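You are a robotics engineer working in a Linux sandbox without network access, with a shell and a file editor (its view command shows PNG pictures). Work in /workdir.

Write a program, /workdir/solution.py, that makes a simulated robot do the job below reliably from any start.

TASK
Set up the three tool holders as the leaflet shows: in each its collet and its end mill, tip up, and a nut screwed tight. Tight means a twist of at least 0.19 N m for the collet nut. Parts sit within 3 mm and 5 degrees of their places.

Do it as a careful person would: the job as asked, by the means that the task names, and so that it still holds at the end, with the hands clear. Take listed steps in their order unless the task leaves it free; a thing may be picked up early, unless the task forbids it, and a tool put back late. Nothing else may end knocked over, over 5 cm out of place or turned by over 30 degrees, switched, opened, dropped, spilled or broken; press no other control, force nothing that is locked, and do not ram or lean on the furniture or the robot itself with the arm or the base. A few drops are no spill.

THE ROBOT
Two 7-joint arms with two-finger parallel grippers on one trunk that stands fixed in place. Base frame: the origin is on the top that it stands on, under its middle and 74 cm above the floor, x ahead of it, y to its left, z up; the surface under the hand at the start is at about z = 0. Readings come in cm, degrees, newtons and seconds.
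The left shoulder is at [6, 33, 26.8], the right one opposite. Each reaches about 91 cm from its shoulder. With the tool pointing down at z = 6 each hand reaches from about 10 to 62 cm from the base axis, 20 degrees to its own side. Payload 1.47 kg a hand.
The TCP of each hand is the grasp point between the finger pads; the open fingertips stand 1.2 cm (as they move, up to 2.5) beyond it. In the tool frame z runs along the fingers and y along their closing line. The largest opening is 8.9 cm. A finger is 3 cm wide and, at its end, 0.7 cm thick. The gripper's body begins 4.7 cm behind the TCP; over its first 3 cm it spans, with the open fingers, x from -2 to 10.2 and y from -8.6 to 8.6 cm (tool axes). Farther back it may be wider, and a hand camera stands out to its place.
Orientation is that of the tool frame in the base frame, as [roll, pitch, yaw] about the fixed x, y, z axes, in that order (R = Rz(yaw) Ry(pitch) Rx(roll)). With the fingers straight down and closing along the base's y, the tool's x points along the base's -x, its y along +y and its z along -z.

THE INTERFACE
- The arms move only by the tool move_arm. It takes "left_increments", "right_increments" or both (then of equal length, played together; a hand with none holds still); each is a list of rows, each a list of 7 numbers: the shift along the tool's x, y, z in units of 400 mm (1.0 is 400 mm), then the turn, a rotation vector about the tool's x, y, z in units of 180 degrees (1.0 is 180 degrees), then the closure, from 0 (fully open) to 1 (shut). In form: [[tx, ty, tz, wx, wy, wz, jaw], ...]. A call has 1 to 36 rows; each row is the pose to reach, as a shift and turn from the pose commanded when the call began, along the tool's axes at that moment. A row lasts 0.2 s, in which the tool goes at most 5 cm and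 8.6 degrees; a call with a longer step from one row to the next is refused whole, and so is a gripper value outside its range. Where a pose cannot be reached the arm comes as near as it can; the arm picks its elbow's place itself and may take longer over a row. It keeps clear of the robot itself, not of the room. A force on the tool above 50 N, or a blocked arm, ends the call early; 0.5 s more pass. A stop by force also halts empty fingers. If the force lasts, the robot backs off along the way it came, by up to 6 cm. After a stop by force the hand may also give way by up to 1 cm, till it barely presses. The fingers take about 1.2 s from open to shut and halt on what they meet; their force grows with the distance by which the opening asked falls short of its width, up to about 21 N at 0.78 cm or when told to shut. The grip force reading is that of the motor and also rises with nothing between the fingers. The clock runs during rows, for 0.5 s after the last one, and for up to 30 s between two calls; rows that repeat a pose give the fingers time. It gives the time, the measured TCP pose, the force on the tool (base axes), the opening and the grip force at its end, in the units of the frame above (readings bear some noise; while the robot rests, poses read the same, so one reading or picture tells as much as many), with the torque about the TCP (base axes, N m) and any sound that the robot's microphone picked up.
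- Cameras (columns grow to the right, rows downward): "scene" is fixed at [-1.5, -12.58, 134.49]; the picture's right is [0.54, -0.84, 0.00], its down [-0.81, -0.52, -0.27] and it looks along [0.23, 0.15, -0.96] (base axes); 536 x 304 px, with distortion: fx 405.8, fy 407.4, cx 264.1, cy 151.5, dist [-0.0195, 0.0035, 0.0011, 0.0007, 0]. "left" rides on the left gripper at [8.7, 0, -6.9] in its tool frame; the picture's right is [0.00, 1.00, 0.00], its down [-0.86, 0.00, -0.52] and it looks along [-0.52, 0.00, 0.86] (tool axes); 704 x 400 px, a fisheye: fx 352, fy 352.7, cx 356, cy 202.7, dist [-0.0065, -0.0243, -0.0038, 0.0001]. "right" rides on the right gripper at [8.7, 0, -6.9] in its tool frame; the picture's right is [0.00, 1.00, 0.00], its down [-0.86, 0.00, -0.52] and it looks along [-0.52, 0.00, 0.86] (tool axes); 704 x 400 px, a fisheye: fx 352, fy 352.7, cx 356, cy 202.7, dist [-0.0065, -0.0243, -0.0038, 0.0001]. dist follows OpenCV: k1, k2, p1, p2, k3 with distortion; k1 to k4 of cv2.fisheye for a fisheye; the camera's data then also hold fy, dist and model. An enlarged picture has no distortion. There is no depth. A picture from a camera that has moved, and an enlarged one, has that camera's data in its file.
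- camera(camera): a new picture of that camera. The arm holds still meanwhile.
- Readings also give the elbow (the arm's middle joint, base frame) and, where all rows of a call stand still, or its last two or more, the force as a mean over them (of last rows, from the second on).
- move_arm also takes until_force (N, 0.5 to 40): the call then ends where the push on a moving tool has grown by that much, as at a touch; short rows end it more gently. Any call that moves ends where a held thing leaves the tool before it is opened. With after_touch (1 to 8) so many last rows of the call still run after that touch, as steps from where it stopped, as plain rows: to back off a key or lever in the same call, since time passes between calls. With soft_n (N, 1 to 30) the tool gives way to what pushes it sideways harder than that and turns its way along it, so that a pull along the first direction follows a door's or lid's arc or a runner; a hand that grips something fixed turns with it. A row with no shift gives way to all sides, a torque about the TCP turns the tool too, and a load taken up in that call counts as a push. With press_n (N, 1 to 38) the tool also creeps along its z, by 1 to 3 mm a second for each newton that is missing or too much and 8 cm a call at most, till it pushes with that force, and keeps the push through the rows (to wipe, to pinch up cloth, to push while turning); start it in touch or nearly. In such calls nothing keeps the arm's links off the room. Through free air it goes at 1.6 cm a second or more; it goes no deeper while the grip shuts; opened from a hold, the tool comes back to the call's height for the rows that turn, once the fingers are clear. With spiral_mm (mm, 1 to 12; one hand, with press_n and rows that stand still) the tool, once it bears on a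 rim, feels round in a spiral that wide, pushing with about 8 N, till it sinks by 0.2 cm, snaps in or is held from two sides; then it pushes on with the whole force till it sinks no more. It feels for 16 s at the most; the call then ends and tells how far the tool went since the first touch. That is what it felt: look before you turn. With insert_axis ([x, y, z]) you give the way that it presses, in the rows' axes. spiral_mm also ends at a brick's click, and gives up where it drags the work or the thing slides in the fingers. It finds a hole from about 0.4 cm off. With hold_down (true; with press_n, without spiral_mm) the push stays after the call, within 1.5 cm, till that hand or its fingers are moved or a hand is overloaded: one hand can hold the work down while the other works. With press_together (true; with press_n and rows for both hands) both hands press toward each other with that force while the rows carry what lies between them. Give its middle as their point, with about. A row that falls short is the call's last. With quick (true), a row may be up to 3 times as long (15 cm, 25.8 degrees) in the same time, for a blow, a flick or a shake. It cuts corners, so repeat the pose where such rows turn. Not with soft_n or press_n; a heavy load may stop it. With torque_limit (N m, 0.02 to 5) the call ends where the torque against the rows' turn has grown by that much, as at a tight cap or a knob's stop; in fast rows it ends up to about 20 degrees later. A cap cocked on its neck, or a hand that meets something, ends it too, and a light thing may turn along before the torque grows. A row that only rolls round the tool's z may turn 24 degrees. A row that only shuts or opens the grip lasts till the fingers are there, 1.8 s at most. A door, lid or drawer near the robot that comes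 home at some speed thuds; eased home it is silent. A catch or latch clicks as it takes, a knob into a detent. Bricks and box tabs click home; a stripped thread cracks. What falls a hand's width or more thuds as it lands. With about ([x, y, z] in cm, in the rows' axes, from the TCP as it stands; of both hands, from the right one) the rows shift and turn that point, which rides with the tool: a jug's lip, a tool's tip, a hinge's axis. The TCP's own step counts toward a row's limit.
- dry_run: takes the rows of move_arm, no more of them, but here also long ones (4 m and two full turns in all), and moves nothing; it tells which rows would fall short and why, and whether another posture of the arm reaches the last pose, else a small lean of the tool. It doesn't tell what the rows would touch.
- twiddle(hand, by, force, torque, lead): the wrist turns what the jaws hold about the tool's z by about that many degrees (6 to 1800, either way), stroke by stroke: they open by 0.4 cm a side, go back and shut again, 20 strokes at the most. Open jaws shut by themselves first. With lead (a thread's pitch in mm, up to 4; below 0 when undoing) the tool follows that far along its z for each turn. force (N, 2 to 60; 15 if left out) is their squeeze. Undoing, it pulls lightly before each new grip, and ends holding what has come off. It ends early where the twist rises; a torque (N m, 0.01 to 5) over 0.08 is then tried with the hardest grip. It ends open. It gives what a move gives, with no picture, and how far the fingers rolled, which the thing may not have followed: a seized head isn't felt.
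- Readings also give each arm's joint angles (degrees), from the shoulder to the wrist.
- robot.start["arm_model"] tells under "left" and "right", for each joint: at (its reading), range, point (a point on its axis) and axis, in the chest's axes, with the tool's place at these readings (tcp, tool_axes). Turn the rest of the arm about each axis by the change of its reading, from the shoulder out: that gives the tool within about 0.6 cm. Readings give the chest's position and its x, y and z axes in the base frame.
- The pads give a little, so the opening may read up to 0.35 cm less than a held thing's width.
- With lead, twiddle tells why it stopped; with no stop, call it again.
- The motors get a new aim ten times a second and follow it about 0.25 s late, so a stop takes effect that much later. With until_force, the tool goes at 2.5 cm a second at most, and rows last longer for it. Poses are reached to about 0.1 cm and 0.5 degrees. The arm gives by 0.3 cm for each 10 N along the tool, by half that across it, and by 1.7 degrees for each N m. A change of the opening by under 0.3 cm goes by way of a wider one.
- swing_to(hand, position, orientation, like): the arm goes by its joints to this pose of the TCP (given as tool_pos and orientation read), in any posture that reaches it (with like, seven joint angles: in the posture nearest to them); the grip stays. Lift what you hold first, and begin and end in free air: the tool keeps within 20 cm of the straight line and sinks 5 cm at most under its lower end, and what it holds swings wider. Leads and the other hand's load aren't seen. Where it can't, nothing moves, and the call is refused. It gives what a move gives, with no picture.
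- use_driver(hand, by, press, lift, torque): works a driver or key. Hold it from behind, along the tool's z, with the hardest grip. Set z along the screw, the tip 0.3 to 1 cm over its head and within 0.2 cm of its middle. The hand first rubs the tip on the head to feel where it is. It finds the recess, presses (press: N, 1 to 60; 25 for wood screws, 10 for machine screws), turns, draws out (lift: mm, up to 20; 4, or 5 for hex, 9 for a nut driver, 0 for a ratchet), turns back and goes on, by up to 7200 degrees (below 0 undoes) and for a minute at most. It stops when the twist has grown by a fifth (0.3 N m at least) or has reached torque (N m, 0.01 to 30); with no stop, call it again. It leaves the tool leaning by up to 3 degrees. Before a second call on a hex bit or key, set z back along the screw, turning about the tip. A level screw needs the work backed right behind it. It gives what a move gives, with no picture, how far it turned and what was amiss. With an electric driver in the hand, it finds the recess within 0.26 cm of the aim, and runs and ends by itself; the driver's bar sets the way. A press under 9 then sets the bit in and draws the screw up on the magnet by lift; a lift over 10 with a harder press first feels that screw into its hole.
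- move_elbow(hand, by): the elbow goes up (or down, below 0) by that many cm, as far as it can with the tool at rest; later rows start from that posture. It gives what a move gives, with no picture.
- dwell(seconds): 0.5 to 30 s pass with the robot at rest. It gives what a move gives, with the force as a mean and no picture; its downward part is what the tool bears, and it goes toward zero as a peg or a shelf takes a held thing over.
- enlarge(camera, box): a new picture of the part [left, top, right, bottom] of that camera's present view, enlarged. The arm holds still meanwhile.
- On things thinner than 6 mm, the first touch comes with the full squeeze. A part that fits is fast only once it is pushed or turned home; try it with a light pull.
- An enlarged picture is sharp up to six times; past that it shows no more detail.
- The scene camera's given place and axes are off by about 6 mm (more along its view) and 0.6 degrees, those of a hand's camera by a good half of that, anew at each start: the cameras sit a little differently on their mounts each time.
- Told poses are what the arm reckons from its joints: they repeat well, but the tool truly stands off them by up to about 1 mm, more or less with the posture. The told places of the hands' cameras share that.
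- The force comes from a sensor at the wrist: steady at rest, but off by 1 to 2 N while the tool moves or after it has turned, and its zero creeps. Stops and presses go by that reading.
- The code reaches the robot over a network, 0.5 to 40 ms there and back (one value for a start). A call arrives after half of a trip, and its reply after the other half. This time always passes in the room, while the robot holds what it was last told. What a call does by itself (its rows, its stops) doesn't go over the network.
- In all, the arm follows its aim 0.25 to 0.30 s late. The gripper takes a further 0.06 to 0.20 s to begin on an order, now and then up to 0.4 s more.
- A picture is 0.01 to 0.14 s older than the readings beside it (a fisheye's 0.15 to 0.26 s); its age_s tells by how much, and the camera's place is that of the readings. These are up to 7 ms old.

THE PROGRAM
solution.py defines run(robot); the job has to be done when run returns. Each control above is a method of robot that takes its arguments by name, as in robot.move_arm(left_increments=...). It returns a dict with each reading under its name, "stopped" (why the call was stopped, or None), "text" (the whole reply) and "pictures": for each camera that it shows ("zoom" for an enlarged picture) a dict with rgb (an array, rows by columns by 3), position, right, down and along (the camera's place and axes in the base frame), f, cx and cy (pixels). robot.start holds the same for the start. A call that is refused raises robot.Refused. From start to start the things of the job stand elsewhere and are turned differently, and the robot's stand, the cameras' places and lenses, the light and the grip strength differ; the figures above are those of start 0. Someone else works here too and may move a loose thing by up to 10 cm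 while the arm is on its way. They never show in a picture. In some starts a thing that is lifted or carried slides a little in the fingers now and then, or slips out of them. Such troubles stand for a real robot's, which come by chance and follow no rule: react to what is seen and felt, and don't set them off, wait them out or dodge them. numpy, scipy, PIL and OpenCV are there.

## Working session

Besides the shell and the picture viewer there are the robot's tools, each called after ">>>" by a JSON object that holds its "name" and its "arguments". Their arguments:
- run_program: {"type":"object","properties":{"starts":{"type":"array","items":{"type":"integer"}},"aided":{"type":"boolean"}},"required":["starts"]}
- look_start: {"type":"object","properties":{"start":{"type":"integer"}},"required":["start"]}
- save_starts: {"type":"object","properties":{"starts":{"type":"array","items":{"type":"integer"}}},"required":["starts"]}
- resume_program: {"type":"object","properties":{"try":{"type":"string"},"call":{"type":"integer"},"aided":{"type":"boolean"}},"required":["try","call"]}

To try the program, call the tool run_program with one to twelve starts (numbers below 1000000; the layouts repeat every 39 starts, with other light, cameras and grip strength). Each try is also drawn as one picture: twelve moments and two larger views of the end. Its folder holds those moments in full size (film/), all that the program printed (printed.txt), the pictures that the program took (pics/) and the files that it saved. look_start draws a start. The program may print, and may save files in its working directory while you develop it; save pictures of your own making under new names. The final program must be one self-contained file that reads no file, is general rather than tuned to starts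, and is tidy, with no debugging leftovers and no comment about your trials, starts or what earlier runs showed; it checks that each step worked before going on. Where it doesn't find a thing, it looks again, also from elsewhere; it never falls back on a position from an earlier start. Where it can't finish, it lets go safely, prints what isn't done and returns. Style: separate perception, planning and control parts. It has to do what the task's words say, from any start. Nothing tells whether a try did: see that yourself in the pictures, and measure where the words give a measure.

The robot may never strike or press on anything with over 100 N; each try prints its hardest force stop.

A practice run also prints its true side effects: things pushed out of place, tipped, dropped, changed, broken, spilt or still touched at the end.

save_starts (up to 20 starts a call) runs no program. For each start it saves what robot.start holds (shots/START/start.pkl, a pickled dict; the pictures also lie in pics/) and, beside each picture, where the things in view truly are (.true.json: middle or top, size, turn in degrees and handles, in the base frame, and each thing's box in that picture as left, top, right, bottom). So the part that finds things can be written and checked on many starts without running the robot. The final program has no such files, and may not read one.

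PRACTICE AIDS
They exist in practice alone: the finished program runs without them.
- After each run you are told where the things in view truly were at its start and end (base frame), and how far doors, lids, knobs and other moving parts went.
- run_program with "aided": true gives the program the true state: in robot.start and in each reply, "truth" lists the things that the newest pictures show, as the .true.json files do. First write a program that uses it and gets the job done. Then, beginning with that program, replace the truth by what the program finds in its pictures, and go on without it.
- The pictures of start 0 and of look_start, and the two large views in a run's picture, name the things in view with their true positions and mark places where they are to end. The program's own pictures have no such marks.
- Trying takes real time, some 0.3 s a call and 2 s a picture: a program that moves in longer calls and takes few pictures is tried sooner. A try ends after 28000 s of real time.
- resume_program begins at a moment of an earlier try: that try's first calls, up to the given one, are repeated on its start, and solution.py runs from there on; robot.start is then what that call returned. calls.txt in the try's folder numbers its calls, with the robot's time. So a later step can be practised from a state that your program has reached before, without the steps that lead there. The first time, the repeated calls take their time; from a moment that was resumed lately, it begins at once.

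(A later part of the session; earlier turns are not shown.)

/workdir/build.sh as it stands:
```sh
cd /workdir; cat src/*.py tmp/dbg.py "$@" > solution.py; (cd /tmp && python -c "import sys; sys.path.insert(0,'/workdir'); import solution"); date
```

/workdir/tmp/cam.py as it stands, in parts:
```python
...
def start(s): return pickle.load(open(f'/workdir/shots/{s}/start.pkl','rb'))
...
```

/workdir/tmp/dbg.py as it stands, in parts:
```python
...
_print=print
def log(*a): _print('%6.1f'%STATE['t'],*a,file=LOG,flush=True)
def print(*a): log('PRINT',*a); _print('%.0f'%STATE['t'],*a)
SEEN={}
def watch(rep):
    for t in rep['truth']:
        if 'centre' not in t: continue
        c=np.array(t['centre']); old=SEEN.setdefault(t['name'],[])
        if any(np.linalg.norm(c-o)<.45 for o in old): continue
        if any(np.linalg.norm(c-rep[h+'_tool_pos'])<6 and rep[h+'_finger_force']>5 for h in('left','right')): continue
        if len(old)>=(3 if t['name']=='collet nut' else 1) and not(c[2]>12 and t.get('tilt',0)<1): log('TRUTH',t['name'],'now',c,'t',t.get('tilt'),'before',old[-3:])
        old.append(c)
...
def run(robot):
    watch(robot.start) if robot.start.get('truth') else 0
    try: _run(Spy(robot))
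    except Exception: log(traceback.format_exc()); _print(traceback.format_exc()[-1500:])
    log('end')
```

>>> {"name": "run_program", "arguments": {"starts": [1,2,3,7,12,13,19,22,33,38], "aided": true}}

```text
start 1: the program ran to its end; ended at 134 s after 98 calls; force stops 0; side effects: cc collet is still touched; picture: runs/014_start1/film.png
truly, at the start (base frame, cm): setting block middle [24.9, 7.7, 6.7], turned 0.0 degrees; small collet middle [34.3, 40.5, 2.1], turned -23.0 degrees; small end mill middle [29.9, -16.5, 4.6], turned -89.0 degrees; medium collet middle [49.5, 3.3, 2.1], turned -62.0 degrees; medium end mill middle [37.0, -19.3, 5.0], turned -89.0 degrees; large collet middle [28.4, 23.6, 2.9], turned 156.0 degrees; large end mill middle [44.0, -22.2, 5.4], turned -89.0 degrees; collet nut middle [24.9, 44.3, 1.1], turned -101.0 degrees; collet nut middle [20.7, 23.0, 1.6], turned 158.0 degrees; collet nut middle [45.3, 33.0, 1.8], turned -5.0 degrees; leaflet middle [64.3, 11.5, 13.3], turned -95.0 degrees; end mill board middle [36.6, -19.3, 1.7], turned -89.0 degrees; collet board middle [33.5, 30.5, 0.9], turned -90.0 degrees
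truly, at the end (base frame, cm): setting block middle [24.9, 7.7, 6.7], turned 0.0 degrees; small collet middle [16.0, 4.1, 18.4], turned -116.0 degrees; small end mill middle [29.9, -16.5, 4.6], turned -89.0 degrees; medium collet middle [49.5, 3.3, 2.1], turned -62.0 degrees; medium end mill middle [37.0, -19.3, 5.0], turned -89.0 degrees; large collet middle [28.4, 23.6, 2.9], turned 156.0 degrees; large end mill middle [44.0, -22.2, 5.4], turned -89.0 degrees; collet nut middle [24.9, 44.3, 1.1], turned -101.0 degrees; collet nut middle [20.7, 23.0, 1.6], turned 158.0 degrees; collet nut middle [45.3, 33.0, 1.8], turned -5.0 degrees; end mill board middle [36.6, -19.3, 1.7], turned -89.0 degrees; collet board middle [33.5, 30.5, 0.9], turned -90.0 degrees; blue t-shirt middle [61.9, -34.3, 4.4], its own corners (two of the hem, then the upper outer ends) [[61.8, -22.0, 0.2], [62.6, -36.2, 0.1], [52.3, -24.2, 0.1], [67.6, -27.2, 0.1]], the middle of its top edge [58.5, -48.0, 0.5], 13% lying open
], size)
    ~~~~~~~~^^^^^^^^^^^^^^^^^^^
  File "solution.py", line 1915, in w
    t=time.process_time(); r=f(*a,**k)
                             ~^^^^^^^^
  File "solution.py", line 1663, in fit
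    return self.insert(hand, size, move, tried)
           ~~~~~~~~~~~^^^^^^^^^^^^^^^^^^^^^^^^^
  File "solution.py", line 1915, in w
    t=time.process_time(); r=f(*a,**k)
                             ~^^^^^^^^
  File "solution.py", line 1763, in insert
    self.sight_load(hand)
    ~~~~~~~~~~~~~~~^^^^^^
  File "solution.py", line 1731, in sight_load
    view = hand.zoom((hand.pose * hand.held).at(min(2.5, kind.shape.height / 2)), 4.2)
  File "solution.py", line 1408, in zoom
    return self._view(self.robot.enlarge(camera=self.side, box=box)["pictures"]["zoom"])
                      ~~~~~~~~~~~~~~~~~~^^^^^^^^^^^^^^^^^^^^^^^^^^^
  File "solution.py", line 1892, in f
    if rep.get('truth'): STATE['truth']=rep['truth']; watch(rep)
                                                      ~~~~~^^^^^
  File "solution.py", line 1884, in watch
    if any(np.linalg.norm(c-rep[h+'_tool_pos'])<6 and rep[h+'_finger_force']>5 for h in('left','right')): continue
       ~~~^^^^^^^^^^^^^^^^^^^^^^^^^^^^^^^^^^^^^^^^^^^^^^^^^^^^^^^^^^^^^^^^^^^^^^^^^^^^^^^^^^^^^^^^^^^^^^
  File "solution.py", line 1884, in <genexpr>
    if any(np.linalg.norm(c-rep[h+'_tool_pos'])<6 and rep[h+'_finger_force']>5 for h in('left','right')): continue
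                            ~~~^^^^^^^^^^^^^^^
KeyError: 'left_tool_pos'

start 2: the program ran to its end; ended at 131 s after 102 calls; force stops 0; side effects: cc collet is still touched; picture: runs/014_start2/film.png
truly, at the start (base frame, cm): setting block middle [29.8, 0.7, 6.7], turned 79.0 degrees; small collet middle [49.6, -1.4, 2.1], turned -93.0 degrees; small end mill middle [26.0, -21.4, 4.6], turned -87.0 degrees; medium collet middle [19.2, 22.2, 2.1], turned 3.0 degrees; medium end mill middle [33.1, -24.0, 5.0], turned -87.0 degrees; large collet middle [46.4, 19.4, 2.1], turned 17.0 degrees; large end mill middle [40.3, -26.6, 5.4], turned -87.0 degrees; collet nut middle [20.3, 29.5, 1.5], turned 16.0 degrees; collet nut middle [34.0, 21.1, 1.9], turned 54.0 degrees; collet nut middle [46.3, 28.8, 1.6], turned 135.0 degrees; blue t-shirt middle [61.9, -39.3, 4.4], its own corners (two of the hem, then the upper outer ends) [[61.8, -27.0, 0.2], [62.6, -41.2, 0.1], [52.3, -29.2, 0.1], [67.6, -32.2, 0.1]], the middle of its top edge [58.5, -53.0, 0.5], 13% lying open; end mill board middle [32.7, -24.0, 1.7], turned -87.0 degrees; leaflet middle [65.4, 5.1, 13.3], turned -87.0 degrees; collet board middle [33.5, 25.5, 0.9], turned -90.0 degrees
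truly, at the end (base frame, cm): setting block middle [29.8, 0.7, 6.7], turned 79.0 degrees; small collet middle [31.8, -8.2, 18.4], turned -93.0 degrees; medium collet middle [19.2, 22.2, 2.1], turned 3.0 degrees; medium end mill middle [33.1, -24.0, 5.0], turned -87.0 degrees; large collet middle [46.4, 19.4, 2.1], turned 17.0 degrees; large end mill middle [40.3, -26.6, 5.4], turned -87.0 degrees; collet nut middle [20.3, 29.5, 1.5], turned 16.0 degrees; collet nut middle [34.0, 21.1, 1.9], turned 54.0 degrees; collet nut middle [46.3, 28.8, 1.6], turned 135.0 degrees; end mill board middle [32.7, -24.0, 1.7], turned -87.0 degrees; collet board middle [33.5, 25.5, 0.9], turned -90.0 degrees; leaflet middle [65.4, 5.1, 13.3], turned -87.0 degrees; grey t-shirt middle [61.4, 40.2, 5.4], its own corners (two of the hem, then the upper outer ends) [[58.5, 31.4, 0.2], [60.3, 36.2, 0.1], [67.6, 29.9, 1.7], [65.7, 32.9, 0.5]], the middle of its top edge [61.9, 43.1, 9.8], 10% lying open
], size)
    ~~~~~~~~^^^^^^^^^^^^^^^^^^^
  File "solution.py", line 1915, in w
    t=time.process_time(); r=f(*a,**k)
                             ~^^^^^^^^
  File "solution.py", line 1663, in fit
    return self.insert(hand, size, move, tried)
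           ~~~~~~~~~~~^^^^^^^^^^^^^^^^^^^^^^^^^
  File "solution.py", line 1915, in w
    t=time.process_time(); r=f(*a,**k)
                             ~^^^^^^^^
  File "solution.py", line 1763, in insert
    self.sight_load(hand)
    ~~~~~~~~~~~~~~~^^^^^^
  File "solution.py", line 1731, in sight_load
    view = hand.zoom((hand.pose * hand.held).at(min(2.5, kind.shape.height / 2)), 4.2)
  File "solution.py", line 1408, in zoom
    return self._view(self.robot.enlarge(camera=self.side, box=box)["pictures"]["zoom"])
                      ~~~~~~~~~~~~~~~~~~^^^^^^^^^^^^^^^^^^^^^^^^^^^
  File "solution.py", line 1892, in f
    if rep.get('truth'): STATE['truth']=rep['truth']; watch(rep)
                                                      ~~~~~^^^^^
  File "solution.py", line 1884, in watch
    if any(np.linalg.norm(c-rep[h+'_tool_pos'])<6 and rep[h+'_finger_force']>5 for h in('left','right')): continue
       ~~~^^^^^^^^^^^^^^^^^^^^^^^^^^^^^^^^^^^^^^^^^^^^^^^^^^^^^^^^^^^^^^^^^^^^^^^^^^^^^^^^^^^^^^^^^^^^^^
  File "solution.py", line 1884, in <genexpr>
    if any(np.linalg.norm(c-rep[h+'_tool_pos'])<6 and rep[h+'_finger_force']>5 for h in('left','right')): continue
                            ~~~^^^^^^^^^^^^^^^
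KeyError: 'left_tool_pos'

start 3: the program ran to its end; ended at 122 s after 93 calls; force stops 0; side effects: cc collet is still touched; picture: runs/014_start3/film.png
truly, at the start (base frame, cm): setting block middle [27.4, 5.1, 6.7], turned -166.0 degrees; small collet middle [28.7, 41.0, 2.1], turned 39.0 degrees; small end mill middle [26.4, -16.4, 4.6], turned -86.0 degrees; medium collet middle [46.3, 42.9, 2.1], turned -74.0 degrees; medium end mill middle [33.6, -18.9, 5.0], turned -86.0 degrees; large collet middle [48.9, 11.7, 2.1], turned 34.0 degrees; large end mill middle [40.8, -21.4, 5.4], turned -86.0 degrees; collet nut middle [30.0, 31.4, 2.0], turned 76.0 degrees; collet nut middle [18.9, 26.6, 1.1], turned 66.0 degrees; collet nut middle [38.2, 30.4, 1.9], turned 57.0 degrees; end mill board middle [33.2, -18.9, 1.7], turned -86.0 degrees; blue t-shirt middle [61.9, -34.3, 4.4], its own corners (two of the hem, then the upper outer ends) [[61.8, -22.0, 0.2], [62.6, -36.2, 0.1], [52.3, -24.1, 0.1], [67.6, -27.1, 0.1]], the middle of its top edge [58.5, -47.9, 0.5], 13% lying open; leaflet middle [64.7, 11.9, 13.3], turned -95.0 degrees; collet board middle [33.5, 30.5, 0.9], turned -90.0 degrees
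truly, at the end (base frame, cm): setting block middle [27.4, 5.1, 6.7], turned -166.0 degrees; small collet middle [34.7, 10.8, 18.4], turned -45.0 degrees; small end mill middle [26.4, -16.4, 4.6], turned -86.0 degrees; medium collet middle [46.3, 42.9, 2.1], turned -74.0 degrees; medium end mill middle [33.6, -18.9, 5.0], turned -86.0 degrees; large collet middle [48.9, 11.7, 2.1], turned 34.0 degrees; large end mill middle [40.8, -21.4, 5.4], turned -86.0 degrees; collet nut middle [30.0, 31.4, 2.0], turned 76.0 degrees; collet nut middle [18.9, 26.6, 1.1], turned 66.0 degrees; collet nut middle [38.2, 30.4, 1.9], turned 57.0 degrees; collet board middle [33.5, 30.5, 0.9], turned -90.0 degrees; leaflet middle [64.7, 11.9, 13.3], turned -95.0 degrees; end mill board middle [33.2, -18.9, 1.7], turned -86.0 degrees; blue t-shirt middle [61.9, -34.3, 4.4], its own corners (two of the hem, then the upper outer ends) [[61.8, -22.0, 0.2], [62.6, -36.2, 0.1], [52.3, -24.1, 0.1], [67.6, -27.1, 0.1]], the middle of its top edge [58.5, -47.9, 0.5], 13% lying open
], size)
    ~~~~~~~~^^^^^^^^^^^^^^^^^^^
  File "solution.py", line 1915, in w
    t=time.process_time(); r=f(*a,**k)
                             ~^^^^^^^^
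  File "solution.py", line 1663, in fit
    return self.insert(hand, size, move, tried)
           ~~~~~~~~~~~^^^^^^^^^^^^^^^^^^^^^^^^^
  File "solution.py", line 1915, in w
    t=time.process_time(); r=f(*a,**k)
                             ~^^^^^^^^
  File "solution.py", line 1763, in insert
    self.sight_load(hand)
    ~~~~~~~~~~~~~~~^^^^^^
  File "solution.py", line 1731, in sight_load
    view = hand.zoom((hand.pose * hand.held).at(min(2.5, kind.shape.height / 2)), 4.2)
  File "solution.py", line 1408, in zoom
    return self._view(self.robot.enlarge(camera=self.side, box=box)["pictures"]["zoom"])
                      ~~~~~~~~~~~~~~~~~~^^^^^^^^^^^^^^^^^^^^^^^^^^^
  File "solution.py", line 1892, in f
    if rep.get('truth'): STATE['truth']=rep['truth']; watch(rep)
                                                      ~~~~~^^^^^
  File "solution.py", line 1884, in watch
    if any(np.linalg.norm(c-rep[h+'_tool_pos'])<6 and rep[h+'_finger_force']>5 for h in('left','right')): continue
       ~~~^^^^^^^^^^^^^^^^^^^^^^^^^^^^^^^^^^^^^^^^^^^^^^^^^^^^^^^^^^^^^^^^^^^^^^^^^^^^^^^^^^^^^^^^^^^^^^
  File "solution.py", line 1884, in <genexpr>
    if any(np.linalg.norm(c-rep[h+'_tool_pos'])<6 and rep[h+'_finger_force']>5 for h in('left','right')): continue
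                            ~~~^^^^^^^^^^^^^^^
KeyError: 'left_tool_pos'

start 7: the program ran to its end; ended at 136 s after 99 calls; force stops 0; side effects: cc collet is still touched; picture: runs/014_start7/film.png
truly, at the start (base frame, cm): setting block middle [32.0, -5.0, 6.7], turned -90.0 degrees; small collet middle [44.9, 33.1, 2.1], turned -39.0 degrees; small end mill middle [26.9, -26.5, 4.6], turned -90.0 degrees; medium collet middle [17.8, 5.6, 2.1], turned -41.0 degrees; medium end mill middle [33.9, -29.5, 5.0], turned -90.0 degrees; large collet middle [38.3, 10.3, 2.3], turned 17.0 degrees; large end mill middle [40.9, -32.5, 5.4], turned -90.0 degrees; collet nut middle [36.4, 29.7, 1.8], turned 36.0 degrees; collet nut middle [25.0, 31.9, 1.1], turned 123.0 degrees; collet nut middle [46.0, -2.0, 1.1], turned -174.0 degrees; leaflet middle [62.3, 1.0, 13.3], turned -87.0 degrees; end mill board middle [33.5, -29.5, 1.7], turned -90.0 degrees; blue t-shirt middle [61.9, -44.3, 4.4], its own corners (two of the hem, then the upper outer ends) [[61.8, -32.0, 0.2], [62.6, -46.2, 0.1], [52.3, -34.1, 0.1], [67.6, -37.1, 0.1]], the middle of its top edge [58.5, -57.9, 0.5], 13% lying open; collet board middle [33.5, 20.5, 0.9], turned -90.0 degrees
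truly, at the end (base frame, cm): setting block middle [32.0, -5.0, 6.7], turned -90.0 degrees; small collet middle [28.4, 3.5, 18.4], turned -145.0 degrees; small end mill middle [26.9, -26.5, 4.6], turned -90.0 degrees; medium collet middle [17.8, 5.6, 2.1], turned -41.0 degrees; medium end mill middle [33.9, -29.5, 5.0], turned -90.0 degrees; large end mill middle [40.9, -32.5, 5.4], turned -90.0 degrees; collet nut middle [36.4, 29.7, 1.8], turned 36.0 degrees; collet nut middle [25.0, 31.9, 1.1], turned 123.0 degrees; collet nut middle [46.0, -2.0, 1.1], turned -174.0 degrees; collet board middle [33.5, 20.5, 0.9], turned -90.0 degrees; end mill board middle [33.5, -29.5, 1.7], turned -90.0 degrees; leaflet middle [62.3, 1.0, 13.3], turned -87.0 degrees; blue t-shirt middle [61.9, -44.3, 4.4], its own corners (two of the hem, then the upper outer ends) [[61.8, -32.0, 0.2], [62.6, -46.2, 0.1], [52.3, -34.1, 0.1], [67.6, -37.1, 0.1]], the middle of its top edge [58.5, -57.9, 0.5], 13% lying open
], size)
    ~~~~~~~~^^^^^^^^^^^^^^^^^^^
  File "solution.py", line 1915, in w
    t=time.process_time(); r=f(*a,**k)
                             ~^^^^^^^^
  File "solution.py", line 1663, in fit
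    return self.insert(hand, size, move, tried)
           ~~~~~~~~~~~^^^^^^^^^^^^^^^^^^^^^^^^^
  File "solution.py", line 1915, in w
    t=time.process_time(); r=f(*a,**k)
                             ~^^^^^^^^
  File "solution.py", line 1763, in insert
    self.sight_load(hand)
    ~~~~~~~~~~~~~~~^^^^^^
  File "solution.py", line 1731, in sight_load
    view = hand.zoom((hand.pose * hand.held).at(min(2.5, kind.shape.height / 2)), 4.2)
  File "solution.py", line 1408, in zoom
    return self._view(self.robot.enlarge(camera=self.side, box=box)["pictures"]["zoom"])
                      ~~~~~~~~~~~~~~~~~~^^^^^^^^^^^^^^^^^^^^^^^^^^^
  File "solution.py", line 1892, in f
    if rep.get('truth'): STATE['truth']=rep['truth']; watch(rep)
                                                      ~~~~~^^^^^
  File "solution.py", line 1884, in watch
    if any(np.linalg.norm(c-rep[h+'_tool_pos'])<6 and rep[h+'_finger_force']>5 for h in('left','right')): continue
       ~~~^^^^^^^^^^^^^^^^^^^^^^^^^^^^^^^^^^^^^^^^^^^^^^^^^^^^^^^^^^^^^^^^^^^^^^^^^^^^^^^^^^^^^^^^^^^^^^
  File "solution.py", line 1884, in <genexpr>
    if any(np.linalg.norm(c-rep[h+'_tool_pos'])<6 and rep[h+'_finger_force']>5 for h in('left','right')): continue
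                            ~~~^^^^^^^^^^^^^^^
KeyError: 'left_tool_pos'

start 12: the program ran to its end; ended at 125 s after 93 calls; force stops 0; side effects: cc collet is still touched; picture: runs/014_start12/film.png
truly, at the start (base frame, cm): setting block middle [27.7, 1.9, 6.7], turned -17.0 degrees; small collet middle [47.3, 16.5, 2.1], turned -74.0 degrees; small end mill middle [26.9, -21.5, 4.6], turned -90.0 degrees; medium collet middle [49.2, 23.6, 1.5], turned 95.0 degrees; medium end mill middle [33.9, -24.5, 5.0], turned -90.0 degrees; large collet middle [31.4, 22.3, 2.9], turned 165.0 degrees; large end mill middle [40.9, -27.5, 5.4], turned -90.0 degrees; collet nut middle [18.7, 28.1, 1.1], turned 137.0 degrees; collet nut middle [42.1, 36.8, 1.1], turned -10.0 degrees; collet nut middle [40.7, 29.6, 2.1], turned -90.0 degrees; end mill board middle [33.5, -24.5, 1.7], turned -90.0 degrees; collet board middle [33.4, 25.3, 0.9], turned -90.0 degrees; leaflet middle [64.4, -3.3, 13.3], turned -95.0 degrees; blue t-shirt middle [61.9, -39.3, 4.4], its own corners (two of the hem, then the upper outer ends) [[61.8, -27.0, 0.2], [62.6, -41.2, 0.1], [52.3, -29.1, 0.1], [67.6, -32.1, 0.1]], the middle of its top edge [58.5, -52.9, 0.5], 13% lying open
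truly, at the end (base frame, cm): setting block middle [27.7, 1.9, 6.7], turned -17.0 degrees; small collet middle [18.5, 0.4, 18.3], turned -140.0 degrees; small end mill middle [26.9, -21.5, 4.6], turned -90.0 degrees; medium collet middle [49.2, 23.6, 1.5], turned 95.0 degrees; medium end mill middle [33.9, -24.5, 5.0], turned -90.0 degrees; large collet middle [31.4, 22.3, 2.9], turned 165.0 degrees; large end mill middle [40.9, -27.5, 5.4], turned -90.0 degrees; collet nut middle [18.7, 28.1, 1.1], turned 137.0 degrees; collet nut middle [42.1, 36.8, 1.1], turned -10.0 degrees; collet nut middle [40.7, 29.6, 2.1], turned -90.0 degrees; end mill board middle [33.5, -24.5, 1.7], turned -90.0 degrees; collet board middle [33.4, 25.3, 0.9], turned -90.0 degrees; blue t-shirt middle [61.9, -39.3, 4.4], its own corners (two of the hem, then the upper outer ends) [[61.8, -27.0, 0.2], [62.6, -41.2, 0.1], [52.3, -29.1, 0.1], [67.6, -32.1, 0.1]], the middle of its top edge [58.5, -52.9, 0.5], 13% lying open
], size)
    ~~~~~~~~^^^^^^^^^^^^^^^^^^^
  File "solution.py", line 1915, in w
    t=time.process_time(); r=f(*a,**k)
                             ~^^^^^^^^
  File "solution.py", line 1663, in fit
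    return self.insert(hand, size, move, tried)
           ~~~~~~~~~~~^^^^^^^^^^^^^^^^^^^^^^^^^
  File "solution.py", line 1915, in w
    t=time.process_time(); r=f(*a,**k)
                             ~^^^^^^^^
  File "solution.py", line 1763, in insert
    self.sight_load(hand)
    ~~~~~~~~~~~~~~~^^^^^^
  File "solution.py", line 1731, in sight_load
    view = hand.zoom((hand.pose * hand.held).at(min(2.5, kind.shape.height / 2)), 4.2)
  File "solution.py", line 1408, in zoom
    return self._view(self.robot.enlarge(camera=self.side, box=box)["pictures"]["zoom"])
                      ~~~~~~~~~~~~~~~~~~^^^^^^^^^^^^^^^^^^^^^^^^^^^
  File "solution.py", line 1892, in f
    if rep.get('truth'): STATE['truth']=rep['truth']; watch(rep)
                                                      ~~~~~^^^^^
  File "solution.py", line 1884, in watch
    if any(np.linalg.norm(c-rep[h+'_tool_pos'])<6 and rep[h+'_finger_force']>5 for h in('left','right')): continue
       ~~~^^^^^^^^^^^^^^^^^^^^^^^^^^^^^^^^^^^^^^^^^^^^^^^^^^^^^^^^^^^^^^^^^^^^^^^^^^^^^^^^^^^^^^^^^^^^^^
  File "solution.py", line 1884, in <genexpr>
    if any(np.linalg.norm(c-rep[h+'_tool_pos'])<6 and rep[h+'_finger_force']>5 for h in('left','right')): continue
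                            ~~~^^^^^^^^^^^^^^^
KeyError: 'left_tool_pos'

start 13: the program ran to its end; ended at 132 s after 97 calls; force stops 0; side effects: cc collet is still touched; picture: runs/014_start13/film.png
truly, at the start (base frame, cm): setting block middle [32.4, -8.9, 6.7], turned -93.0 degrees; small collet middle [24.8, 29.2, 2.1], turned 78.0 degrees; small end mill middle [26.9, -31.5, 4.6], turned -90.0 degrees; medium collet middle [48.8, 17.0, 1.5], turned -91.0 degrees; medium end mill middle [33.9, -34.5, 5.0], turned -90.0 degrees; large collet middle [37.6, 20.7, 2.9], turned -31.0 degrees; large end mill middle [40.9, -37.5, 5.4], turned -90.0 degrees; collet nut middle [17.1, 8.7, 1.1], turned -136.0 degrees; collet nut middle [22.7, 23.0, 1.7], turned 96.0 degrees; collet nut middle [48.1, -5.0, 1.1], turned -123.0 degrees; end mill board middle [33.5, -34.5, 1.7], turned -90.0 degrees; leaflet middle [64.9, -5.3, 13.3], turned -89.0 degrees; blue t-shirt middle [61.9, -49.3, 4.4], its own corners (two of the hem, then the upper outer ends) [[61.8, -37.0, 0.2], [62.6, -51.2, 0.1], [52.3, -39.2, 0.1], [67.6, -42.2, 0.1]], the middle of its top edge [58.5, -63.0, 0.5], 13% lying open; collet board middle [33.7, 15.3, 0.9], turned -91.0 degrees
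truly, at the end (base frame, cm): setting block middle [32.4, -8.9, 6.7], turned -93.0 degrees; small collet middle [29.2, -0.1, 18.4], turned 4.0 degrees; small end mill middle [26.9, -31.5, 4.6], turned -90.0 degrees; medium collet middle [48.8, 17.0, 1.5], turned -91.0 degrees; medium end mill middle [33.9, -34.5, 5.0], turned -90.0 degrees; large collet middle [37.6, 20.7, 2.9], turned -31.0 degrees; large end mill middle [40.9, -37.5, 5.4], turned -90.0 degrees; collet nut middle [17.1, 8.7, 1.1], turned -136.0 degrees; collet nut middle [22.7, 23.0, 1.7], turned 96.0 degrees; collet nut middle [48.1, -5.0, 1.1], turned -123.0 degrees; collet board middle [33.7, 15.3, 0.9], turned -91.0 degrees; end mill board middle [33.5, -34.5, 1.7], turned -90.0 degrees; leaflet middle [64.9, -5.3, 13.3], turned -89.0 degrees; blue t-shirt middle [61.9, -49.3, 4.4], its own corners (two of the hem, then the upper outer ends) [[61.8, -37.0, 0.2], [62.6, -51.2, 0.1], [52.3, -39.2, 0.1], [67.6, -42.2, 0.1]], the middle of its top edge [58.5, -63.0, 0.5], 13% lying open
], size)
    ~~~~~~~~^^^^^^^^^^^^^^^^^^^
  File "solution.py", line 1915, in w
    t=time.process_time(); r=f(*a,**k)
                             ~^^^^^^^^
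  File "solution.py", line 1663, in fit
    return self.insert(hand, size, move, tried)
           ~~~~~~~~~~~^^^^^^^^^^^^^^^^^^^^^^^^^
  File "solution.py", line 1915, in w
    t=time.process_time(); r=f(*a,**k)
                             ~^^^^^^^^
  File "solution.py", line 1763, in insert
    self.sight_load(hand)
    ~~~~~~~~~~~~~~~^^^^^^
  File "solution.py", line 1731, in sight_load
    view = hand.zoom((hand.pose * hand.held).at(min(2.5, kind.shape.height / 2)), 4.2)
  File "solution.py", line 1408, in zoom
    return self._view(self.robot.enlarge(camera=self.side, box=box)["pictures"]["zoom"])
                      ~~~~~~~~~~~~~~~~~~^^^^^^^^^^^^^^^^^^^^^^^^^^^
  File "solution.py", line 1892, in f
    if rep.get('truth'): STATE['truth']=rep['truth']; watch(rep)
                                                      ~~~~~^^^^^
  File "solution.py", line 1884, in watch
    if any(np.linalg.norm(c-rep[h+'_tool_pos'])<6 and rep[h+'_finger_force']>5 for h in('left','right')): continue
       ~~~^^^^^^^^^^^^^^^^^^^^^^^^^^^^^^^^^^^^^^^^^^^^^^^^^^^^^^^^^^^^^^^^^^^^^^^^^^^^^^^^^^^^^^^^^^^^^^
  File "solution.py", line 1884, in <genexpr>
    if any(np.linalg.norm(c-rep[h+'_tool_pos'])<6 and rep[h+'_finger_force']>5 for h in('left','right')): continue
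                            ~~~^^^^^^^^^^^^^^^
KeyError: 'left_tool_pos'

start 19: the program ran to its end; ended at 133 s after 98 calls; force stops 0; side effects: cc collet is still touched; picture: runs/014_start19/film.png
truly, at the start (base frame, cm): setting block middle [35.3, -5.1, 6.7], turned -165.0 degrees; small collet middle [26.1, 19.8, 2.9], turned -54.0 degrees; small end mill middle [29.6, -26.2, 4.6], turned -100.0 degrees; medium collet middle [38.1, 8.1, 1.5], turned 7.0 degrees; medium end mill middle [36.0, -30.4, 5.0], turned -100.0 degrees; large collet middle [47.0, 22.8, 2.1], turned 25.0 degrees; large end mill middle [42.3, -34.7, 5.4], turned -100.0 degrees; collet nut middle [26.3, 29.5, 1.8], turned 143.0 degrees; collet nut middle [18.0, 27.8, 1.1], turned -98.0 degrees; collet nut middle [41.3, 31.3, 1.5], turned 80.0 degrees; end mill board middle [35.6, -30.4, 1.7], turned -100.0 degrees; collet board middle [33.5, 20.5, 0.9], turned -90.0 degrees; blue t-shirt middle [61.9, -44.3, 4.4], its own corners (two of the hem, then the upper outer ends) [[61.8, -32.0, 0.2], [62.6, -46.2, 0.1], [52.3, -34.1, 0.1], [67.6, -37.1, 0.1]], the middle of its top edge [58.5, -57.9, 0.5], 13% lying open
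truly, at the end (base frame, cm): setting block middle [35.3, -5.1, 6.7], turned -165.0 degrees; small collet middle [42.7, 0.2, 18.3], turned 0.0 degrees; small end mill middle [29.6, -26.2, 4.6], turned -100.0 degrees; medium collet middle [38.1, 8.1, 1.5], turned 7.0 degrees; medium end mill middle [36.0, -30.4, 5.0], turned -100.0 degrees; large collet middle [47.0, 22.8, 2.1], turned 25.0 degrees; large end mill middle [42.3, -34.7, 5.4], turned -100.0 degrees; collet nut middle [26.3, 29.5, 1.8], turned 143.0 degrees; collet nut middle [18.0, 27.8, 1.1], turned -98.0 degrees; collet nut middle [41.3, 31.3, 1.5], turned 80.0 degrees; leaflet middle [64.6, -7.0, 13.3], turned -92.0 degrees; collet board middle [33.5, 20.5, 0.9], turned -90.0 degrees; end mill board middle [35.6, -30.4, 1.7], turned -100.0 degrees; blue t-shirt middle [61.9, -44.3, 4.4], its own corners (two of the hem, then the upper outer ends) [[61.8, -32.0, 0.2], [62.6, -46.2, 0.1], [52.3, -34.1, 0.1], [67.6, -37.1, 0.1]], the middle of its top edge [58.5, -57.9, 0.5], 13% lying open; grey t-shirt middle [61.4, 35.2, 5.4], its own corners (two of the hem, then the upper outer ends) [[58.5, 26.4, 0.2], [60.3, 31.2, 0.1], [67.5, 24.9, 1.7], [65.7, 28.0, 0.5]], the middle of its top edge [61.9, 38.2, 9.8], 10% lying open
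], size)
    ~~~~~~~~^^^^^^^^^^^^^^^^^^^
  File "solution.py", line 1915, in w
    t=time.process_time(); r=f(*a,**k)
                             ~^^^^^^^^
  File "solution.py", line 1663, in fit
    return self.insert(hand, size, move, tried)
           ~~~~~~~~~~~^^^^^^^^^^^^^^^^^^^^^^^^^
  File "solution.py", line 1915, in w
    t=time.process_time(); r=f(*a,**k)
                             ~^^^^^^^^
  File "solution.py", line 1763, in insert
    self.sight_load(hand)
    ~~~~~~~~~~~~~~~^^^^^^
  File "solution.py", line 1731, in sight_load
    view = hand.zoom((hand.pose * hand.held).at(min(2.5, kind.shape.height / 2)), 4.2)
  File "solution.py", line 1408, in zoom
    return self._view(self.robot.enlarge(camera=self.side, box=box)["pictures"]["zoom"])
                      ~~~~~~~~~~~~~~~~~~^^^^^^^^^^^^^^^^^^^^^^^^^^^
  File "solution.py", line 1892, in f
    if rep.get('truth'): STATE['truth']=rep['truth']; watch(rep)
                                                      ~~~~~^^^^^
  File "solution.py", line 1884, in watch
    if any(np.linalg.norm(c-rep[h+'_tool_pos'])<6 and rep[h+'_finger_force']>5 for h in('left','right')): continue
       ~~~^^^^^^^^^^^^^^^^^^^^^^^^^^^^^^^^^^^^^^^^^^^^^^^^^^^^^^^^^^^^^^^^^^^^^^^^^^^^^^^^^^^^^^^^^^^^^^
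  File "solution.py", line 1884, in <genexpr>
    if any(np.linalg.norm(c-rep[h+'_tool_pos'])<6 and rep[h+'_finger_force']>5 for h in('left','right')): continue
                            ~~~^^^^^^^^^^^^^^^
KeyError: 'left_tool_pos'

start 22: the program ran to its end; ended at 157 s after 107 calls; force stops 0; side effects: cc collet is still touched; picture: runs/014_start22/film.png
truly, at the start (base frame, cm): setting block middle [33.0, 4.1, 6.7], turned -78.0 degrees; small collet middle [12.0, 20.4, 2.1], turned 89.0 degrees; small end mill middle [21.9, -16.5, 4.6], turned -90.0 degrees; medium collet middle [43.4, 24.5, 2.1], turned -34.0 degrees; medium end mill middle [28.9, -19.5, 5.0], turned -90.0 degrees; large collet middle [34.7, 23.2, 2.9], turned -105.0 degrees; large end mill middle [35.9, -22.5, 5.4], turned -90.0 degrees; collet nut middle [16.7, 39.9, 1.6], turned -67.0 degrees; collet nut middle [30.7, 42.7, 1.1], turned 139.0 degrees; collet nut middle [15.9, 29.8, 1.6], turned -80.0 degrees; end mill board middle [28.5, -19.5, 1.7], turned -90.0 degrees; leaflet middle [60.9, 4.7, 13.3], turned -93.0 degrees; blue t-shirt middle [56.9, -34.3, 4.4], its own corners (two of the hem, then the upper outer ends) [[56.8, -22.0, 0.2], [57.6, -36.2, 0.1], [47.3, -24.1, 0.1], [62.6, -27.1, 0.1]], the middle of its top edge [53.5, -47.9, 0.5], 13% lying open; collet board middle [28.5, 30.5, 0.9], turned -90.0 degrees
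truly, at the end (base frame, cm): setting block middle [33.0, 4.1, 6.7], turned -78.0 degrees; small collet middle [27.7, 11.7, 18.4], turned 128.0 degrees; small end mill middle [21.9, -16.5, 4.6], turned -90.0 degrees; medium collet middle [43.4, 24.5, 2.1], turned -34.0 degrees; medium end mill middle [28.9, -19.5, 5.0], turned -90.0 degrees; large collet middle [34.7, 23.2, 2.9], turned -105.0 degrees; large end mill middle [35.9, -22.5, 5.4], turned -90.0 degrees; collet nut middle [16.7, 39.9, 1.6], turned -67.0 degrees; collet nut middle [30.7, 42.7, 1.1], turned 139.0 degrees; collet nut middle [15.9, 29.8, 1.6], turned -80.0 degrees; collet board middle [28.5, 30.5, 0.9], turned -90.0 degrees; leaflet middle [60.9, 4.7, 13.3], turned -93.0 degrees; end mill board middle [28.5, -19.5, 1.7], turned -90.0 degrees; blue t-shirt middle [56.9, -34.3, 4.4], its own corners (two of the hem, then the upper outer ends) [[56.8, -22.0, 0.2], [57.6, -36.2, 0.1], [47.3, -24.1, 0.1], [62.6, -27.1, 0.1]], the middle of its top edge [53.5, -47.9, 0.5], 13% lying open
], size)
    ~~~~~~~~^^^^^^^^^^^^^^^^^^^
  File "solution.py", line 1915, in w
    t=time.process_time(); r=f(*a,**k)
                             ~^^^^^^^^
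  File "solution.py", line 1663, in fit
    return self.insert(hand, size, move, tried)
           ~~~~~~~~~~~^^^^^^^^^^^^^^^^^^^^^^^^^
  File "solution.py", line 1915, in w
    t=time.process_time(); r=f(*a,**k)
                             ~^^^^^^^^
  File "solution.py", line 1763, in insert
    self.sight_load(hand)
    ~~~~~~~~~~~~~~~^^^^^^
  File "solution.py", line 1731, in sight_load
    view = hand.zoom((hand.pose * hand.held).at(min(2.5, kind.shape.height / 2)), 4.2)
  File "solution.py", line 1408, in zoom
    return self._view(self.robot.enlarge(camera=self.side, box=box)["pictures"]["zoom"])
                      ~~~~~~~~~~~~~~~~~~^^^^^^^^^^^^^^^^^^^^^^^^^^^
  File "solution.py", line 1892, in f
    if rep.get('truth'): STATE['truth']=rep['truth']; watch(rep)
                                                      ~~~~~^^^^^
  File "solution.py", line 1884, in watch
    if any(np.linalg.norm(c-rep[h+'_tool_pos'])<6 and rep[h+'_finger_force']>5 for h in('left','right')): continue
       ~~~^^^^^^^^^^^^^^^^^^^^^^^^^^^^^^^^^^^^^^^^^^^^^^^^^^^^^^^^^^^^^^^^^^^^^^^^^^^^^^^^^^^^^^^^^^^^^^
  File "solution.py", line 1884, in <genexpr>
    if any(np.linalg.norm(c-rep[h+'_tool_pos'])<6 and rep[h+'_finger_force']>5 for h in('left','right')): continue
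                            ~~~^^^^^^^^^^^^^^^
KeyError: 'left_tool_pos'

start 33: the program ran to its end; ended at 144 s after 106 calls; force stops 0; side effects: cc collet is still touched; picture: runs/014_start33/film.png
truly, at the start (base frame, cm): setting block middle [27.1, -3.6, 6.7], turned -89.0 degrees; small collet middle [38.1, 21.6, 2.9], turned -82.0 degrees; small end mill middle [23.7, -26.1, 4.6], turned -87.0 degrees; medium collet middle [25.8, 30.6, 2.1], turned 163.0 degrees; medium end mill middle [30.8, -28.7, 5.0], turned -87.0 degrees; large collet middle [40.6, -0.7, 2.1], turned -179.0 degrees; large end mill middle [38.0, -31.3, 5.4], turned -87.0 degrees; collet nut middle [15.8, 25.7, 1.6], turned 92.0 degrees; collet nut middle [32.2, 31.9, 1.1], turned 3.0 degrees; collet nut middle [40.5, 28.6, 1.6], turned 171.0 degrees; blue t-shirt middle [56.9, -44.3, 4.4], its own corners (two of the hem, then the upper outer ends) [[56.8, -32.0, 0.2], [57.6, -46.2, 0.1], [47.3, -34.1, 0.1], [62.6, -37.1, 0.1]], the middle of its top edge [53.5, -57.9, 0.5], 13% lying open; end mill board middle [30.4, -28.7, 1.7], turned -87.0 degrees; collet board middle [28.5, 20.5, 0.9], turned -90.0 degrees; leaflet middle [59.1, -8.4, 13.3], turned -93.0 degrees
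truly, at the end (base frame, cm): setting block middle [27.1, -3.6, 6.7], turned -89.0 degrees; small collet middle [23.3, 4.9, 18.4], turned -170.0 degrees; small end mill middle [23.7, -26.1, 4.6], turned -87.0 degrees; medium collet middle [25.8, 30.6, 2.1], turned 163.0 degrees; medium end mill middle [30.8, -28.7, 5.0], turned -87.0 degrees; large collet middle [40.6, -0.7, 2.1], turned -179.0 degrees; large end mill middle [38.0, -31.3, 5.4], turned -87.0 degrees; collet nut middle [15.8, 25.7, 1.6], turned 92.0 degrees; collet nut middle [32.2, 31.9, 1.1], turned 3.0 degrees; collet nut middle [40.5, 28.6, 1.6], turned 171.0 degrees; collet board middle [28.5, 20.5, 0.9], turned -90.0 degrees; end mill board middle [30.4, -28.7, 1.7], turned -87.0 degrees; blue t-shirt middle [56.9, -44.3, 4.4], its own corners (two of the hem, then the upper outer ends) [[56.8, -32.0, 0.2], [57.6, -46.2, 0.1], [47.3, -34.1, 0.1], [62.6, -37.1, 0.1]], the middle of its top edge [53.5, -57.9, 0.5], 13% lying open; leaflet middle [59.1, -8.4, 13.3], turned -93.0 degrees
], size)
    ~~~~~~~~^^^^^^^^^^^^^^^^^^^
  File "solution.py", line 1915, in w
    t=time.process_time(); r=f(*a,**k)
                             ~^^^^^^^^
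  File "solution.py", line 1663, in fit
    return self.insert(hand, size, move, tried)
           ~~~~~~~~~~~^^^^^^^^^^^^^^^^^^^^^^^^^
  File "solution.py", line 1915, in w
    t=time.process_time(); r=f(*a,**k)
                             ~^^^^^^^^
  File "solution.py", line 1763, in insert
    self.sight_load(hand)
    ~~~~~~~~~~~~~~~^^^^^^
  File "solution.py", line 1731, in sight_load
    view = hand.zoom((hand.pose * hand.held).at(min(2.5, kind.shape.height / 2)), 4.2)
  File "solution.py", line 1408, in zoom
    return self._view(self.robot.enlarge(camera=self.side, box=box)["pictures"]["zoom"])
                      ~~~~~~~~~~~~~~~~~~^^^^^^^^^^^^^^^^^^^^^^^^^^^
  File "solution.py", line 1892, in f
    if rep.get('truth'): STATE['truth']=rep['truth']; watch(rep)
                                                      ~~~~~^^^^^
  File "solution.py", line 1884, in watch
    if any(np.linalg.norm(c-rep[h+'_tool_pos'])<6 and rep[h+'_finger_force']>5 for h in('left','right')): continue
       ~~~^^^^^^^^^^^^^^^^^^^^^^^^^^^^^^^^^^^^^^^^^^^^^^^^^^^^^^^^^^^^^^^^^^^^^^^^^^^^^^^^^^^^^^^^^^^^^^
  File "solution.py", line 1884, in <genexpr>
    if any(np.linalg.norm(c-rep[h+'_tool_pos'])<6 and rep[h+'_finger_force']>5 for h in('left','right')): continue
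                            ~~~^^^^^^^^^^^^^^^
KeyError: 'left_tool_pos'

start 38: the program ran to its end; ended at 145 s after 99 calls; force stops 0; side effects: cc collet is still touched; picture: runs/014_start38/film.png
truly, at the start (base frame, cm): setting block middle [26.9, -10.0, 6.7], turned -90.0 degrees; small collet middle [13.9, 12.2, 1.5], turned -91.0 degrees; small end mill middle [21.7, -31.2, 4.6], turned -94.0 degrees; medium collet middle [31.3, 5.3, 2.3], turned -142.0 degrees; medium end mill middle [28.5, -34.6, 5.0], turned -94.0 degrees; large collet middle [14.0, -12.3, 2.1], turned 13.0 degrees; large end mill middle [35.3, -38.1, 5.4], turned -94.0 degrees; collet nut middle [12.1, 4.0, 1.1], turned -53.0 degrees; collet nut middle [16.4, 26.5, 1.1], turned -82.0 degrees; collet nut middle [42.8, -10.0, 1.1], turned 24.0 degrees; leaflet middle [60.1, -8.5, 13.3], turned -86.0 degrees; end mill board middle [28.1, -34.6, 1.7], turned -94.0 degrees; collet board middle [28.5, 15.5, 0.9], turned -90.0 degrees; blue t-shirt middle [56.9, -49.3, 4.4], its own corners (two of the hem, then the upper outer ends) [[56.8, -37.0, 0.2], [57.6, -51.2, 0.1], [47.3, -39.2, 0.1], [62.6, -42.2, 0.1]], the middle of its top edge [53.5, -63.0, 0.5], 13% lying open; grey t-shirt middle [56.4, 30.2, 5.4], its own corners (two of the hem, then the upper outer ends) [[53.5, 21.4, 0.2], [55.3, 26.2, 0.1], [62.6, 19.9, 1.7], [60.7, 22.9, 0.5]], the middle of its top edge [56.9, 33.1, 9.8], 10% lying open
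truly, at the end (base frame, cm): setting block middle [26.9, -10.0, 6.7], turned -90.0 degrees; small collet middle [29.0, 31.0, 17.3], turned -30.0 degrees; small end mill middle [21.7, -31.2, 4.6], turned -94.0 degrees; medium collet middle [31.3, 5.3, 2.3], turned -142.0 degrees; medium end mill middle [28.5, -34.6, 5.0], turned -94.0 degrees; large collet middle [14.0, -12.3, 2.1], turned 13.0 degrees; large end mill middle [35.3, -38.1, 5.4], turned -94.0 degrees; collet nut middle [12.1, 4.0, 1.1], turned -53.0 degrees; collet nut middle [16.4, 26.5, 1.1], turned -82.0 degrees; collet nut middle [42.8, -10.0, 1.1], turned 24.0 degrees; collet board middle [28.5, 15.5, 0.9], turned -90.0 degrees; grey t-shirt middle [56.4, 30.2, 5.4], its own corners (two of the hem, then the upper outer ends) [[53.5, 21.4, 0.2], [55.3, 26.2, 0.1], [62.6, 19.9, 1.7], [60.7, 22.9, 0.5]], the middle of its top edge [56.9, 33.1, 9.8], 10% lying open; end mill board middle [28.1, -34.6, 1.7], turned -94.0 degrees; blue t-shirt middle [56.9, -49.3, 4.4], its own corners (two of the hem, then the upper outer ends) [[56.8, -37.0, 0.2], [57.6, -51.2, 0.1], [47.3, -39.2, 0.1], [62.6, -42.2, 0.1]], the middle of its top edge [53.5, -63.0, 0.5], 13% lying open

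  File "solution.py", line 1915, in w
    t=time.process_time(); r=f(*a,**k)
                             ~^^^^^^^^
  File "solution.py", line 1664, in fit
    self.set_down(hand, move.put.q, move.place, move.grip.opening)
    ~~~~~~~~~~~~~^^^^^^^^^^^^^^^^^^^^^^^^^^^^^^^^^^^^^^^^^^^^^^^^^
  File "solution.py", line 1915, in w
    t=time.process_time(); r=f(*a,**k)
                             ~^^^^^^^^
  File "solution.py", line 1750, in set_down
    self.sight_load(hand)
    ~~~~~~~~~~~~~~~^^^^^^
  File "solution.py", line 1731, in sight_load
    view = hand.zoom((hand.pose * hand.held).at(min(2.5, kind.shape.height / 2)), 4.2)
  File "solution.py", line 1408, in zoom
    return self._view(self.robot.enlarge(camera=self.side, box=box)["pictures"]["zoom"])
                      ~~~~~~~~~~~~~~~~~~^^^^^^^^^^^^^^^^^^^^^^^^^^^
  File "solution.py", line 1892, in f
    if rep.get('truth'): STATE['truth']=rep['truth']; watch(rep)
                                                      ~~~~~^^^^^
  File "solution.py", line 1884, in watch
    if any(np.linalg.norm(c-rep[h+'_tool_pos'])<6 and rep[h+'_finger_force']>5 for h in('left','right')): continue
       ~~~^^^^^^^^^^^^^^^^^^^^^^^^^^^^^^^^^^^^^^^^^^^^^^^^^^^^^^^^^^^^^^^^^^^^^^^^^^^^^^^^^^^^^^^^^^^^^^
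  File "solution.py", line 1884, in <genexpr>
    if any(np.linalg.norm(c-rep[h+'_tool_pos'])<6 and rep[h+'_finger_force']>5 for h in('left','right')): continue
                            ~~~^^^^^^^^^^^^^^^
KeyError: 'left_tool_pos'
```

```bash
cd /workdir && rm -rf runs/014_*/pics runs/014_*/film && python - <<'EOF'
def sub(f,a,b,n=1):
    s=open(f).read(); assert a in s,(f,a); open(f,'w').write(s.replace(a,b,n))
sub('tmp/dbg.py',"def watch(rep):\n","READ={}\ndef watch(rep):\n    READ.update({k:v for k,v in rep.items() if k.endswith(('tool_pos','finger_force'))})\n")
sub('tmp/dbg.py',"if any(np.linalg.norm(c-rep[h+'_tool_pos'])<6 and rep[h+'_finger_force']>5 for h in('left','right')): continue","if any(np.linalg.norm(c-READ[h+'_tool_pos'])<7 and READ[h+'_finger_force']>5 for h in('left','right')): continue")
sub('tmp/dbg.py',"            if rep.get('truth'): STATE['truth']=rep['truth']; watch(rep)\n","            if rep.get('truth'): STATE['truth']=rep['truth']\n            watch(rep)\n")
sub('tmp/dbg.py',"for t in rep['truth']:","for t in rep.get('truth') or []:")
sub('tmp/dbg.py',"watch(robot.start) if robot.start.get('truth') else 0","watch(robot.start)")
sub('tmp/dbg.py',"_print(traceback.format_exc()[-1500:])","_print('CRASH',traceback.format_exc()[-150:])")
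sub('tmp/dbg.py',"_print('%.0f'%STATE['t'],*a)","_print('%.0f'%STATE['t'],str(a[0])[:90])")
EOF
sh build.sh; df -h /workdir | tail -1; du -sh runs/012_start5; grep -h "TRUTH" runs/014*/log.txt | head
```

```text
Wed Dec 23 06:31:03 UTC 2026
/dev/vda        252G  2.1G   80G   3% /
75M	runs/012_start5
```

>>> {"name": "run_program", "arguments": {"starts": [38,1], "aided": true}}

```text
start 38: the program ran to its end; ended at 882 s after 520 calls; force stops 0; side effects: none; picture: runs/015_start38/film.png
truly, at the start (base frame, cm): setting block middle [26.9, -10.0, 6.7], turned -90.0 degrees; small collet middle [13.9, 12.2, 1.5], turned -91.0 degrees; small end mill middle [21.7, -31.2, 4.6], turned -94.0 degrees; medium collet middle [31.3, 5.3, 2.3], turned -142.0 degrees; medium end mill middle [28.5, -34.6, 5.0], turned -94.0 degrees; large collet middle [14.0, -12.3, 2.1], turned 13.0 degrees; large end mill middle [35.3, -38.1, 5.4], turned -94.0 degrees; collet nut middle [12.1, 4.0, 1.1], turned -53.0 degrees; collet nut middle [16.4, 26.5, 1.1], turned -82.0 degrees; collet nut middle [42.8, -10.0, 1.1], turned 24.0 degrees; leaflet middle [60.1, -8.5, 13.3], turned -86.0 degrees; end mill board middle [28.1, -34.6, 1.7], turned -94.0 degrees; collet board middle [28.5, 15.5, 0.9], turned -90.0 degrees; blue t-shirt middle [56.9, -49.3, 4.4], its own corners (two of the hem, then the upper outer ends) [[56.8, -37.0, 0.2], [57.6, -51.2, 0.1], [47.3, -39.2, 0.1], [62.6, -42.2, 0.1]], the middle of its top edge [53.5, -63.0, 0.5], 13% lying open; grey t-shirt middle [56.4, 30.2, 5.4], its own corners (two of the hem, then the upper outer ends) [[53.5, 21.4, 0.2], [55.3, 26.2, 0.1], [62.6, 19.9, 1.7], [60.7, 22.9, 0.5]], the middle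 of its top edge [56.9, 33.1, 9.8], 10% lying open
truly, at the end (base frame, cm): setting block middle [27.0, -10.0, 6.7], turned -90.0 degrees; small collet middle [23.3, -1.5, 12.4], turned -94.0 degrees; medium collet middle [32.5, -10.0, 12.4], turned -63.0 degrees; medium end mill middle [32.5, -10.0, 14.5], turned -46.0 degrees; large collet middle [23.3, -18.5, 12.4], turned 58.0 degrees; large end mill middle [23.3, -18.5, 14.9], turned -43.0 degrees; collet nut middle [32.5, -10.0, 13.3], turned 77.0 degrees; collet nut middle [16.8, 26.8, 1.1], turned -81.0 degrees; collet nut middle [23.3, -1.5, 13.3], turned 89.0 degrees; end mill board middle [28.1, -34.6, 1.7], turned -94.0 degrees; blue t-shirt middle [56.9, -49.3, 4.4], its own corners (two of the hem, then the upper outer ends) [[56.8, -37.0, 0.2], [57.6, -51.2, 0.1], [47.3, -39.2, 0.1], [62.6, -42.2, 0.1]], the middle of its top edge [53.5, -63.0, 0.5], 13% lying open; grey t-shirt middle [56.4, 30.2, 5.4], its own corners (two of the hem, then the upper outer ends) [[53.5, 21.4, 0.2], [55.3, 26.2, 0.1], [62.6, 19.9, 1.7], [60.7, 22.9, 0.5]], the middle of its top edge [56.9, 33.1, 9.8], 10% lying open; collet board middle [28.5, 15.5, 0.9], turned -90.0 degrees
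221 medium collet: the fingers stand at 0.0 cm
753 nut: the nut is not where it was
764 nut: the nut is not where it was
776 nut: the nut is not where it was
789 nut: the nut is not where it was
800 nut: the nut is not where it was
814 nut: the nut is not where it was
826 nut: the nut is not where it was
838 nut: the nut is not where it was
850 nut: the nut is not where it was
874 nut: it has slipped out of the fingers
879 Giving up: the nut does not go into its holder
882 Not done: the nut is not in the large holder; the nut of the large holder is not tight

start 1: the program ran to its end; ended at 803 s after 467 calls; force stops 0; side effects: none; picture: runs/015_start1/film.png
truly, at the start (base frame, cm): setting block middle [24.9, 7.7, 6.7], turned 0.0 degrees; small collet middle [34.3, 40.5, 2.1], turned -23.0 degrees; small end mill middle [29.9, -16.5, 4.6], turned -89.0 degrees; medium collet middle [49.5, 3.3, 2.1], turned -62.0 degrees; medium end mill middle [37.0, -19.3, 5.0], turned -89.0 degrees; large collet middle [28.4, 23.6, 2.9], turned 156.0 degrees; large end mill middle [44.0, -22.2, 5.4], turned -89.0 degrees; collet nut middle [24.9, 44.3, 1.1], turned -101.0 degrees; collet nut middle [20.7, 23.0, 1.6], turned 158.0 degrees; collet nut middle [45.3, 33.0, 1.8], turned -5.0 degrees; leaflet middle [64.3, 11.5, 13.3], turned -95.0 degrees; end mill board middle [36.6, -19.3, 1.7], turned -89.0 degrees; collet board middle [33.5, 30.5, 0.9], turned -90.0 degrees
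truly, at the end (base frame, cm): setting block middle [24.9, 7.7, 6.7], turned 0.0 degrees; small collet middle [16.4, 4.2, 12.4], turned -121.0 degrees; small end mill middle [16.4, 4.2, 14.1], turned -43.0 degrees; medium collet middle [25.0, 13.3, 12.4], turned -56.0 degrees; medium end mill middle [25.0, 13.3, 14.5], turned -38.0 degrees; large collet middle [33.4, 4.1, 12.4], turned 156.0 degrees; large end mill middle [33.4, 4.1, 14.9], turned -40.0 degrees; collet nut middle [25.0, 13.3, 13.3], turned 166.0 degrees; collet nut middle [20.7, 23.0, 1.6], turned 158.0 degrees; collet nut middle [16.4, 4.2, 13.3], turned -63.0 degrees; collet board middle [33.5, 30.5, 0.9], turned -90.0 degrees; end mill board middle [36.5, -19.3, 1.7], turned -89.0 degrees; grey t-shirt middle [61.4, 45.2, 5.4], its own corners (two of the hem, then the upper outer ends) [[58.5, 36.4, 0.2], [60.3, 41.2, 0.1], [67.6, 34.9, 1.7], [65.7, 37.9, 0.5]], the middle of its top edge [61.9, 48.1, 9.8], 10% lying open; blue t-shirt middle [61.9, -34.3, 4.4], its own corners (two of the hem, then the upper outer ends) [[61.8, -22.0, 0.2], [62.6, -36.2, 0.1], [52.3, -24.2, 0.1], [67.6, -27.2, 0.1]], the middle of its top edge [58.5, -48.0, 0.5], 13% lying open
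653 nut: the nut is not where it was
669 nut: the nut is not where it was
685 nut: the nut is not where it was
702 nut: the nut is not where it was
718 nut: the nut is not where it was
733 nut: the nut is not where it was
749 nut: the nut is not where it was
765 nut: the nut is not where it was
782 nut: the nut is not where it was
798 nut: the nut is not where it was
799 Giving up: the nut does not go into its holder
804 Not done: the nut is not in the large holder; the nut of the large holder is not tight
```

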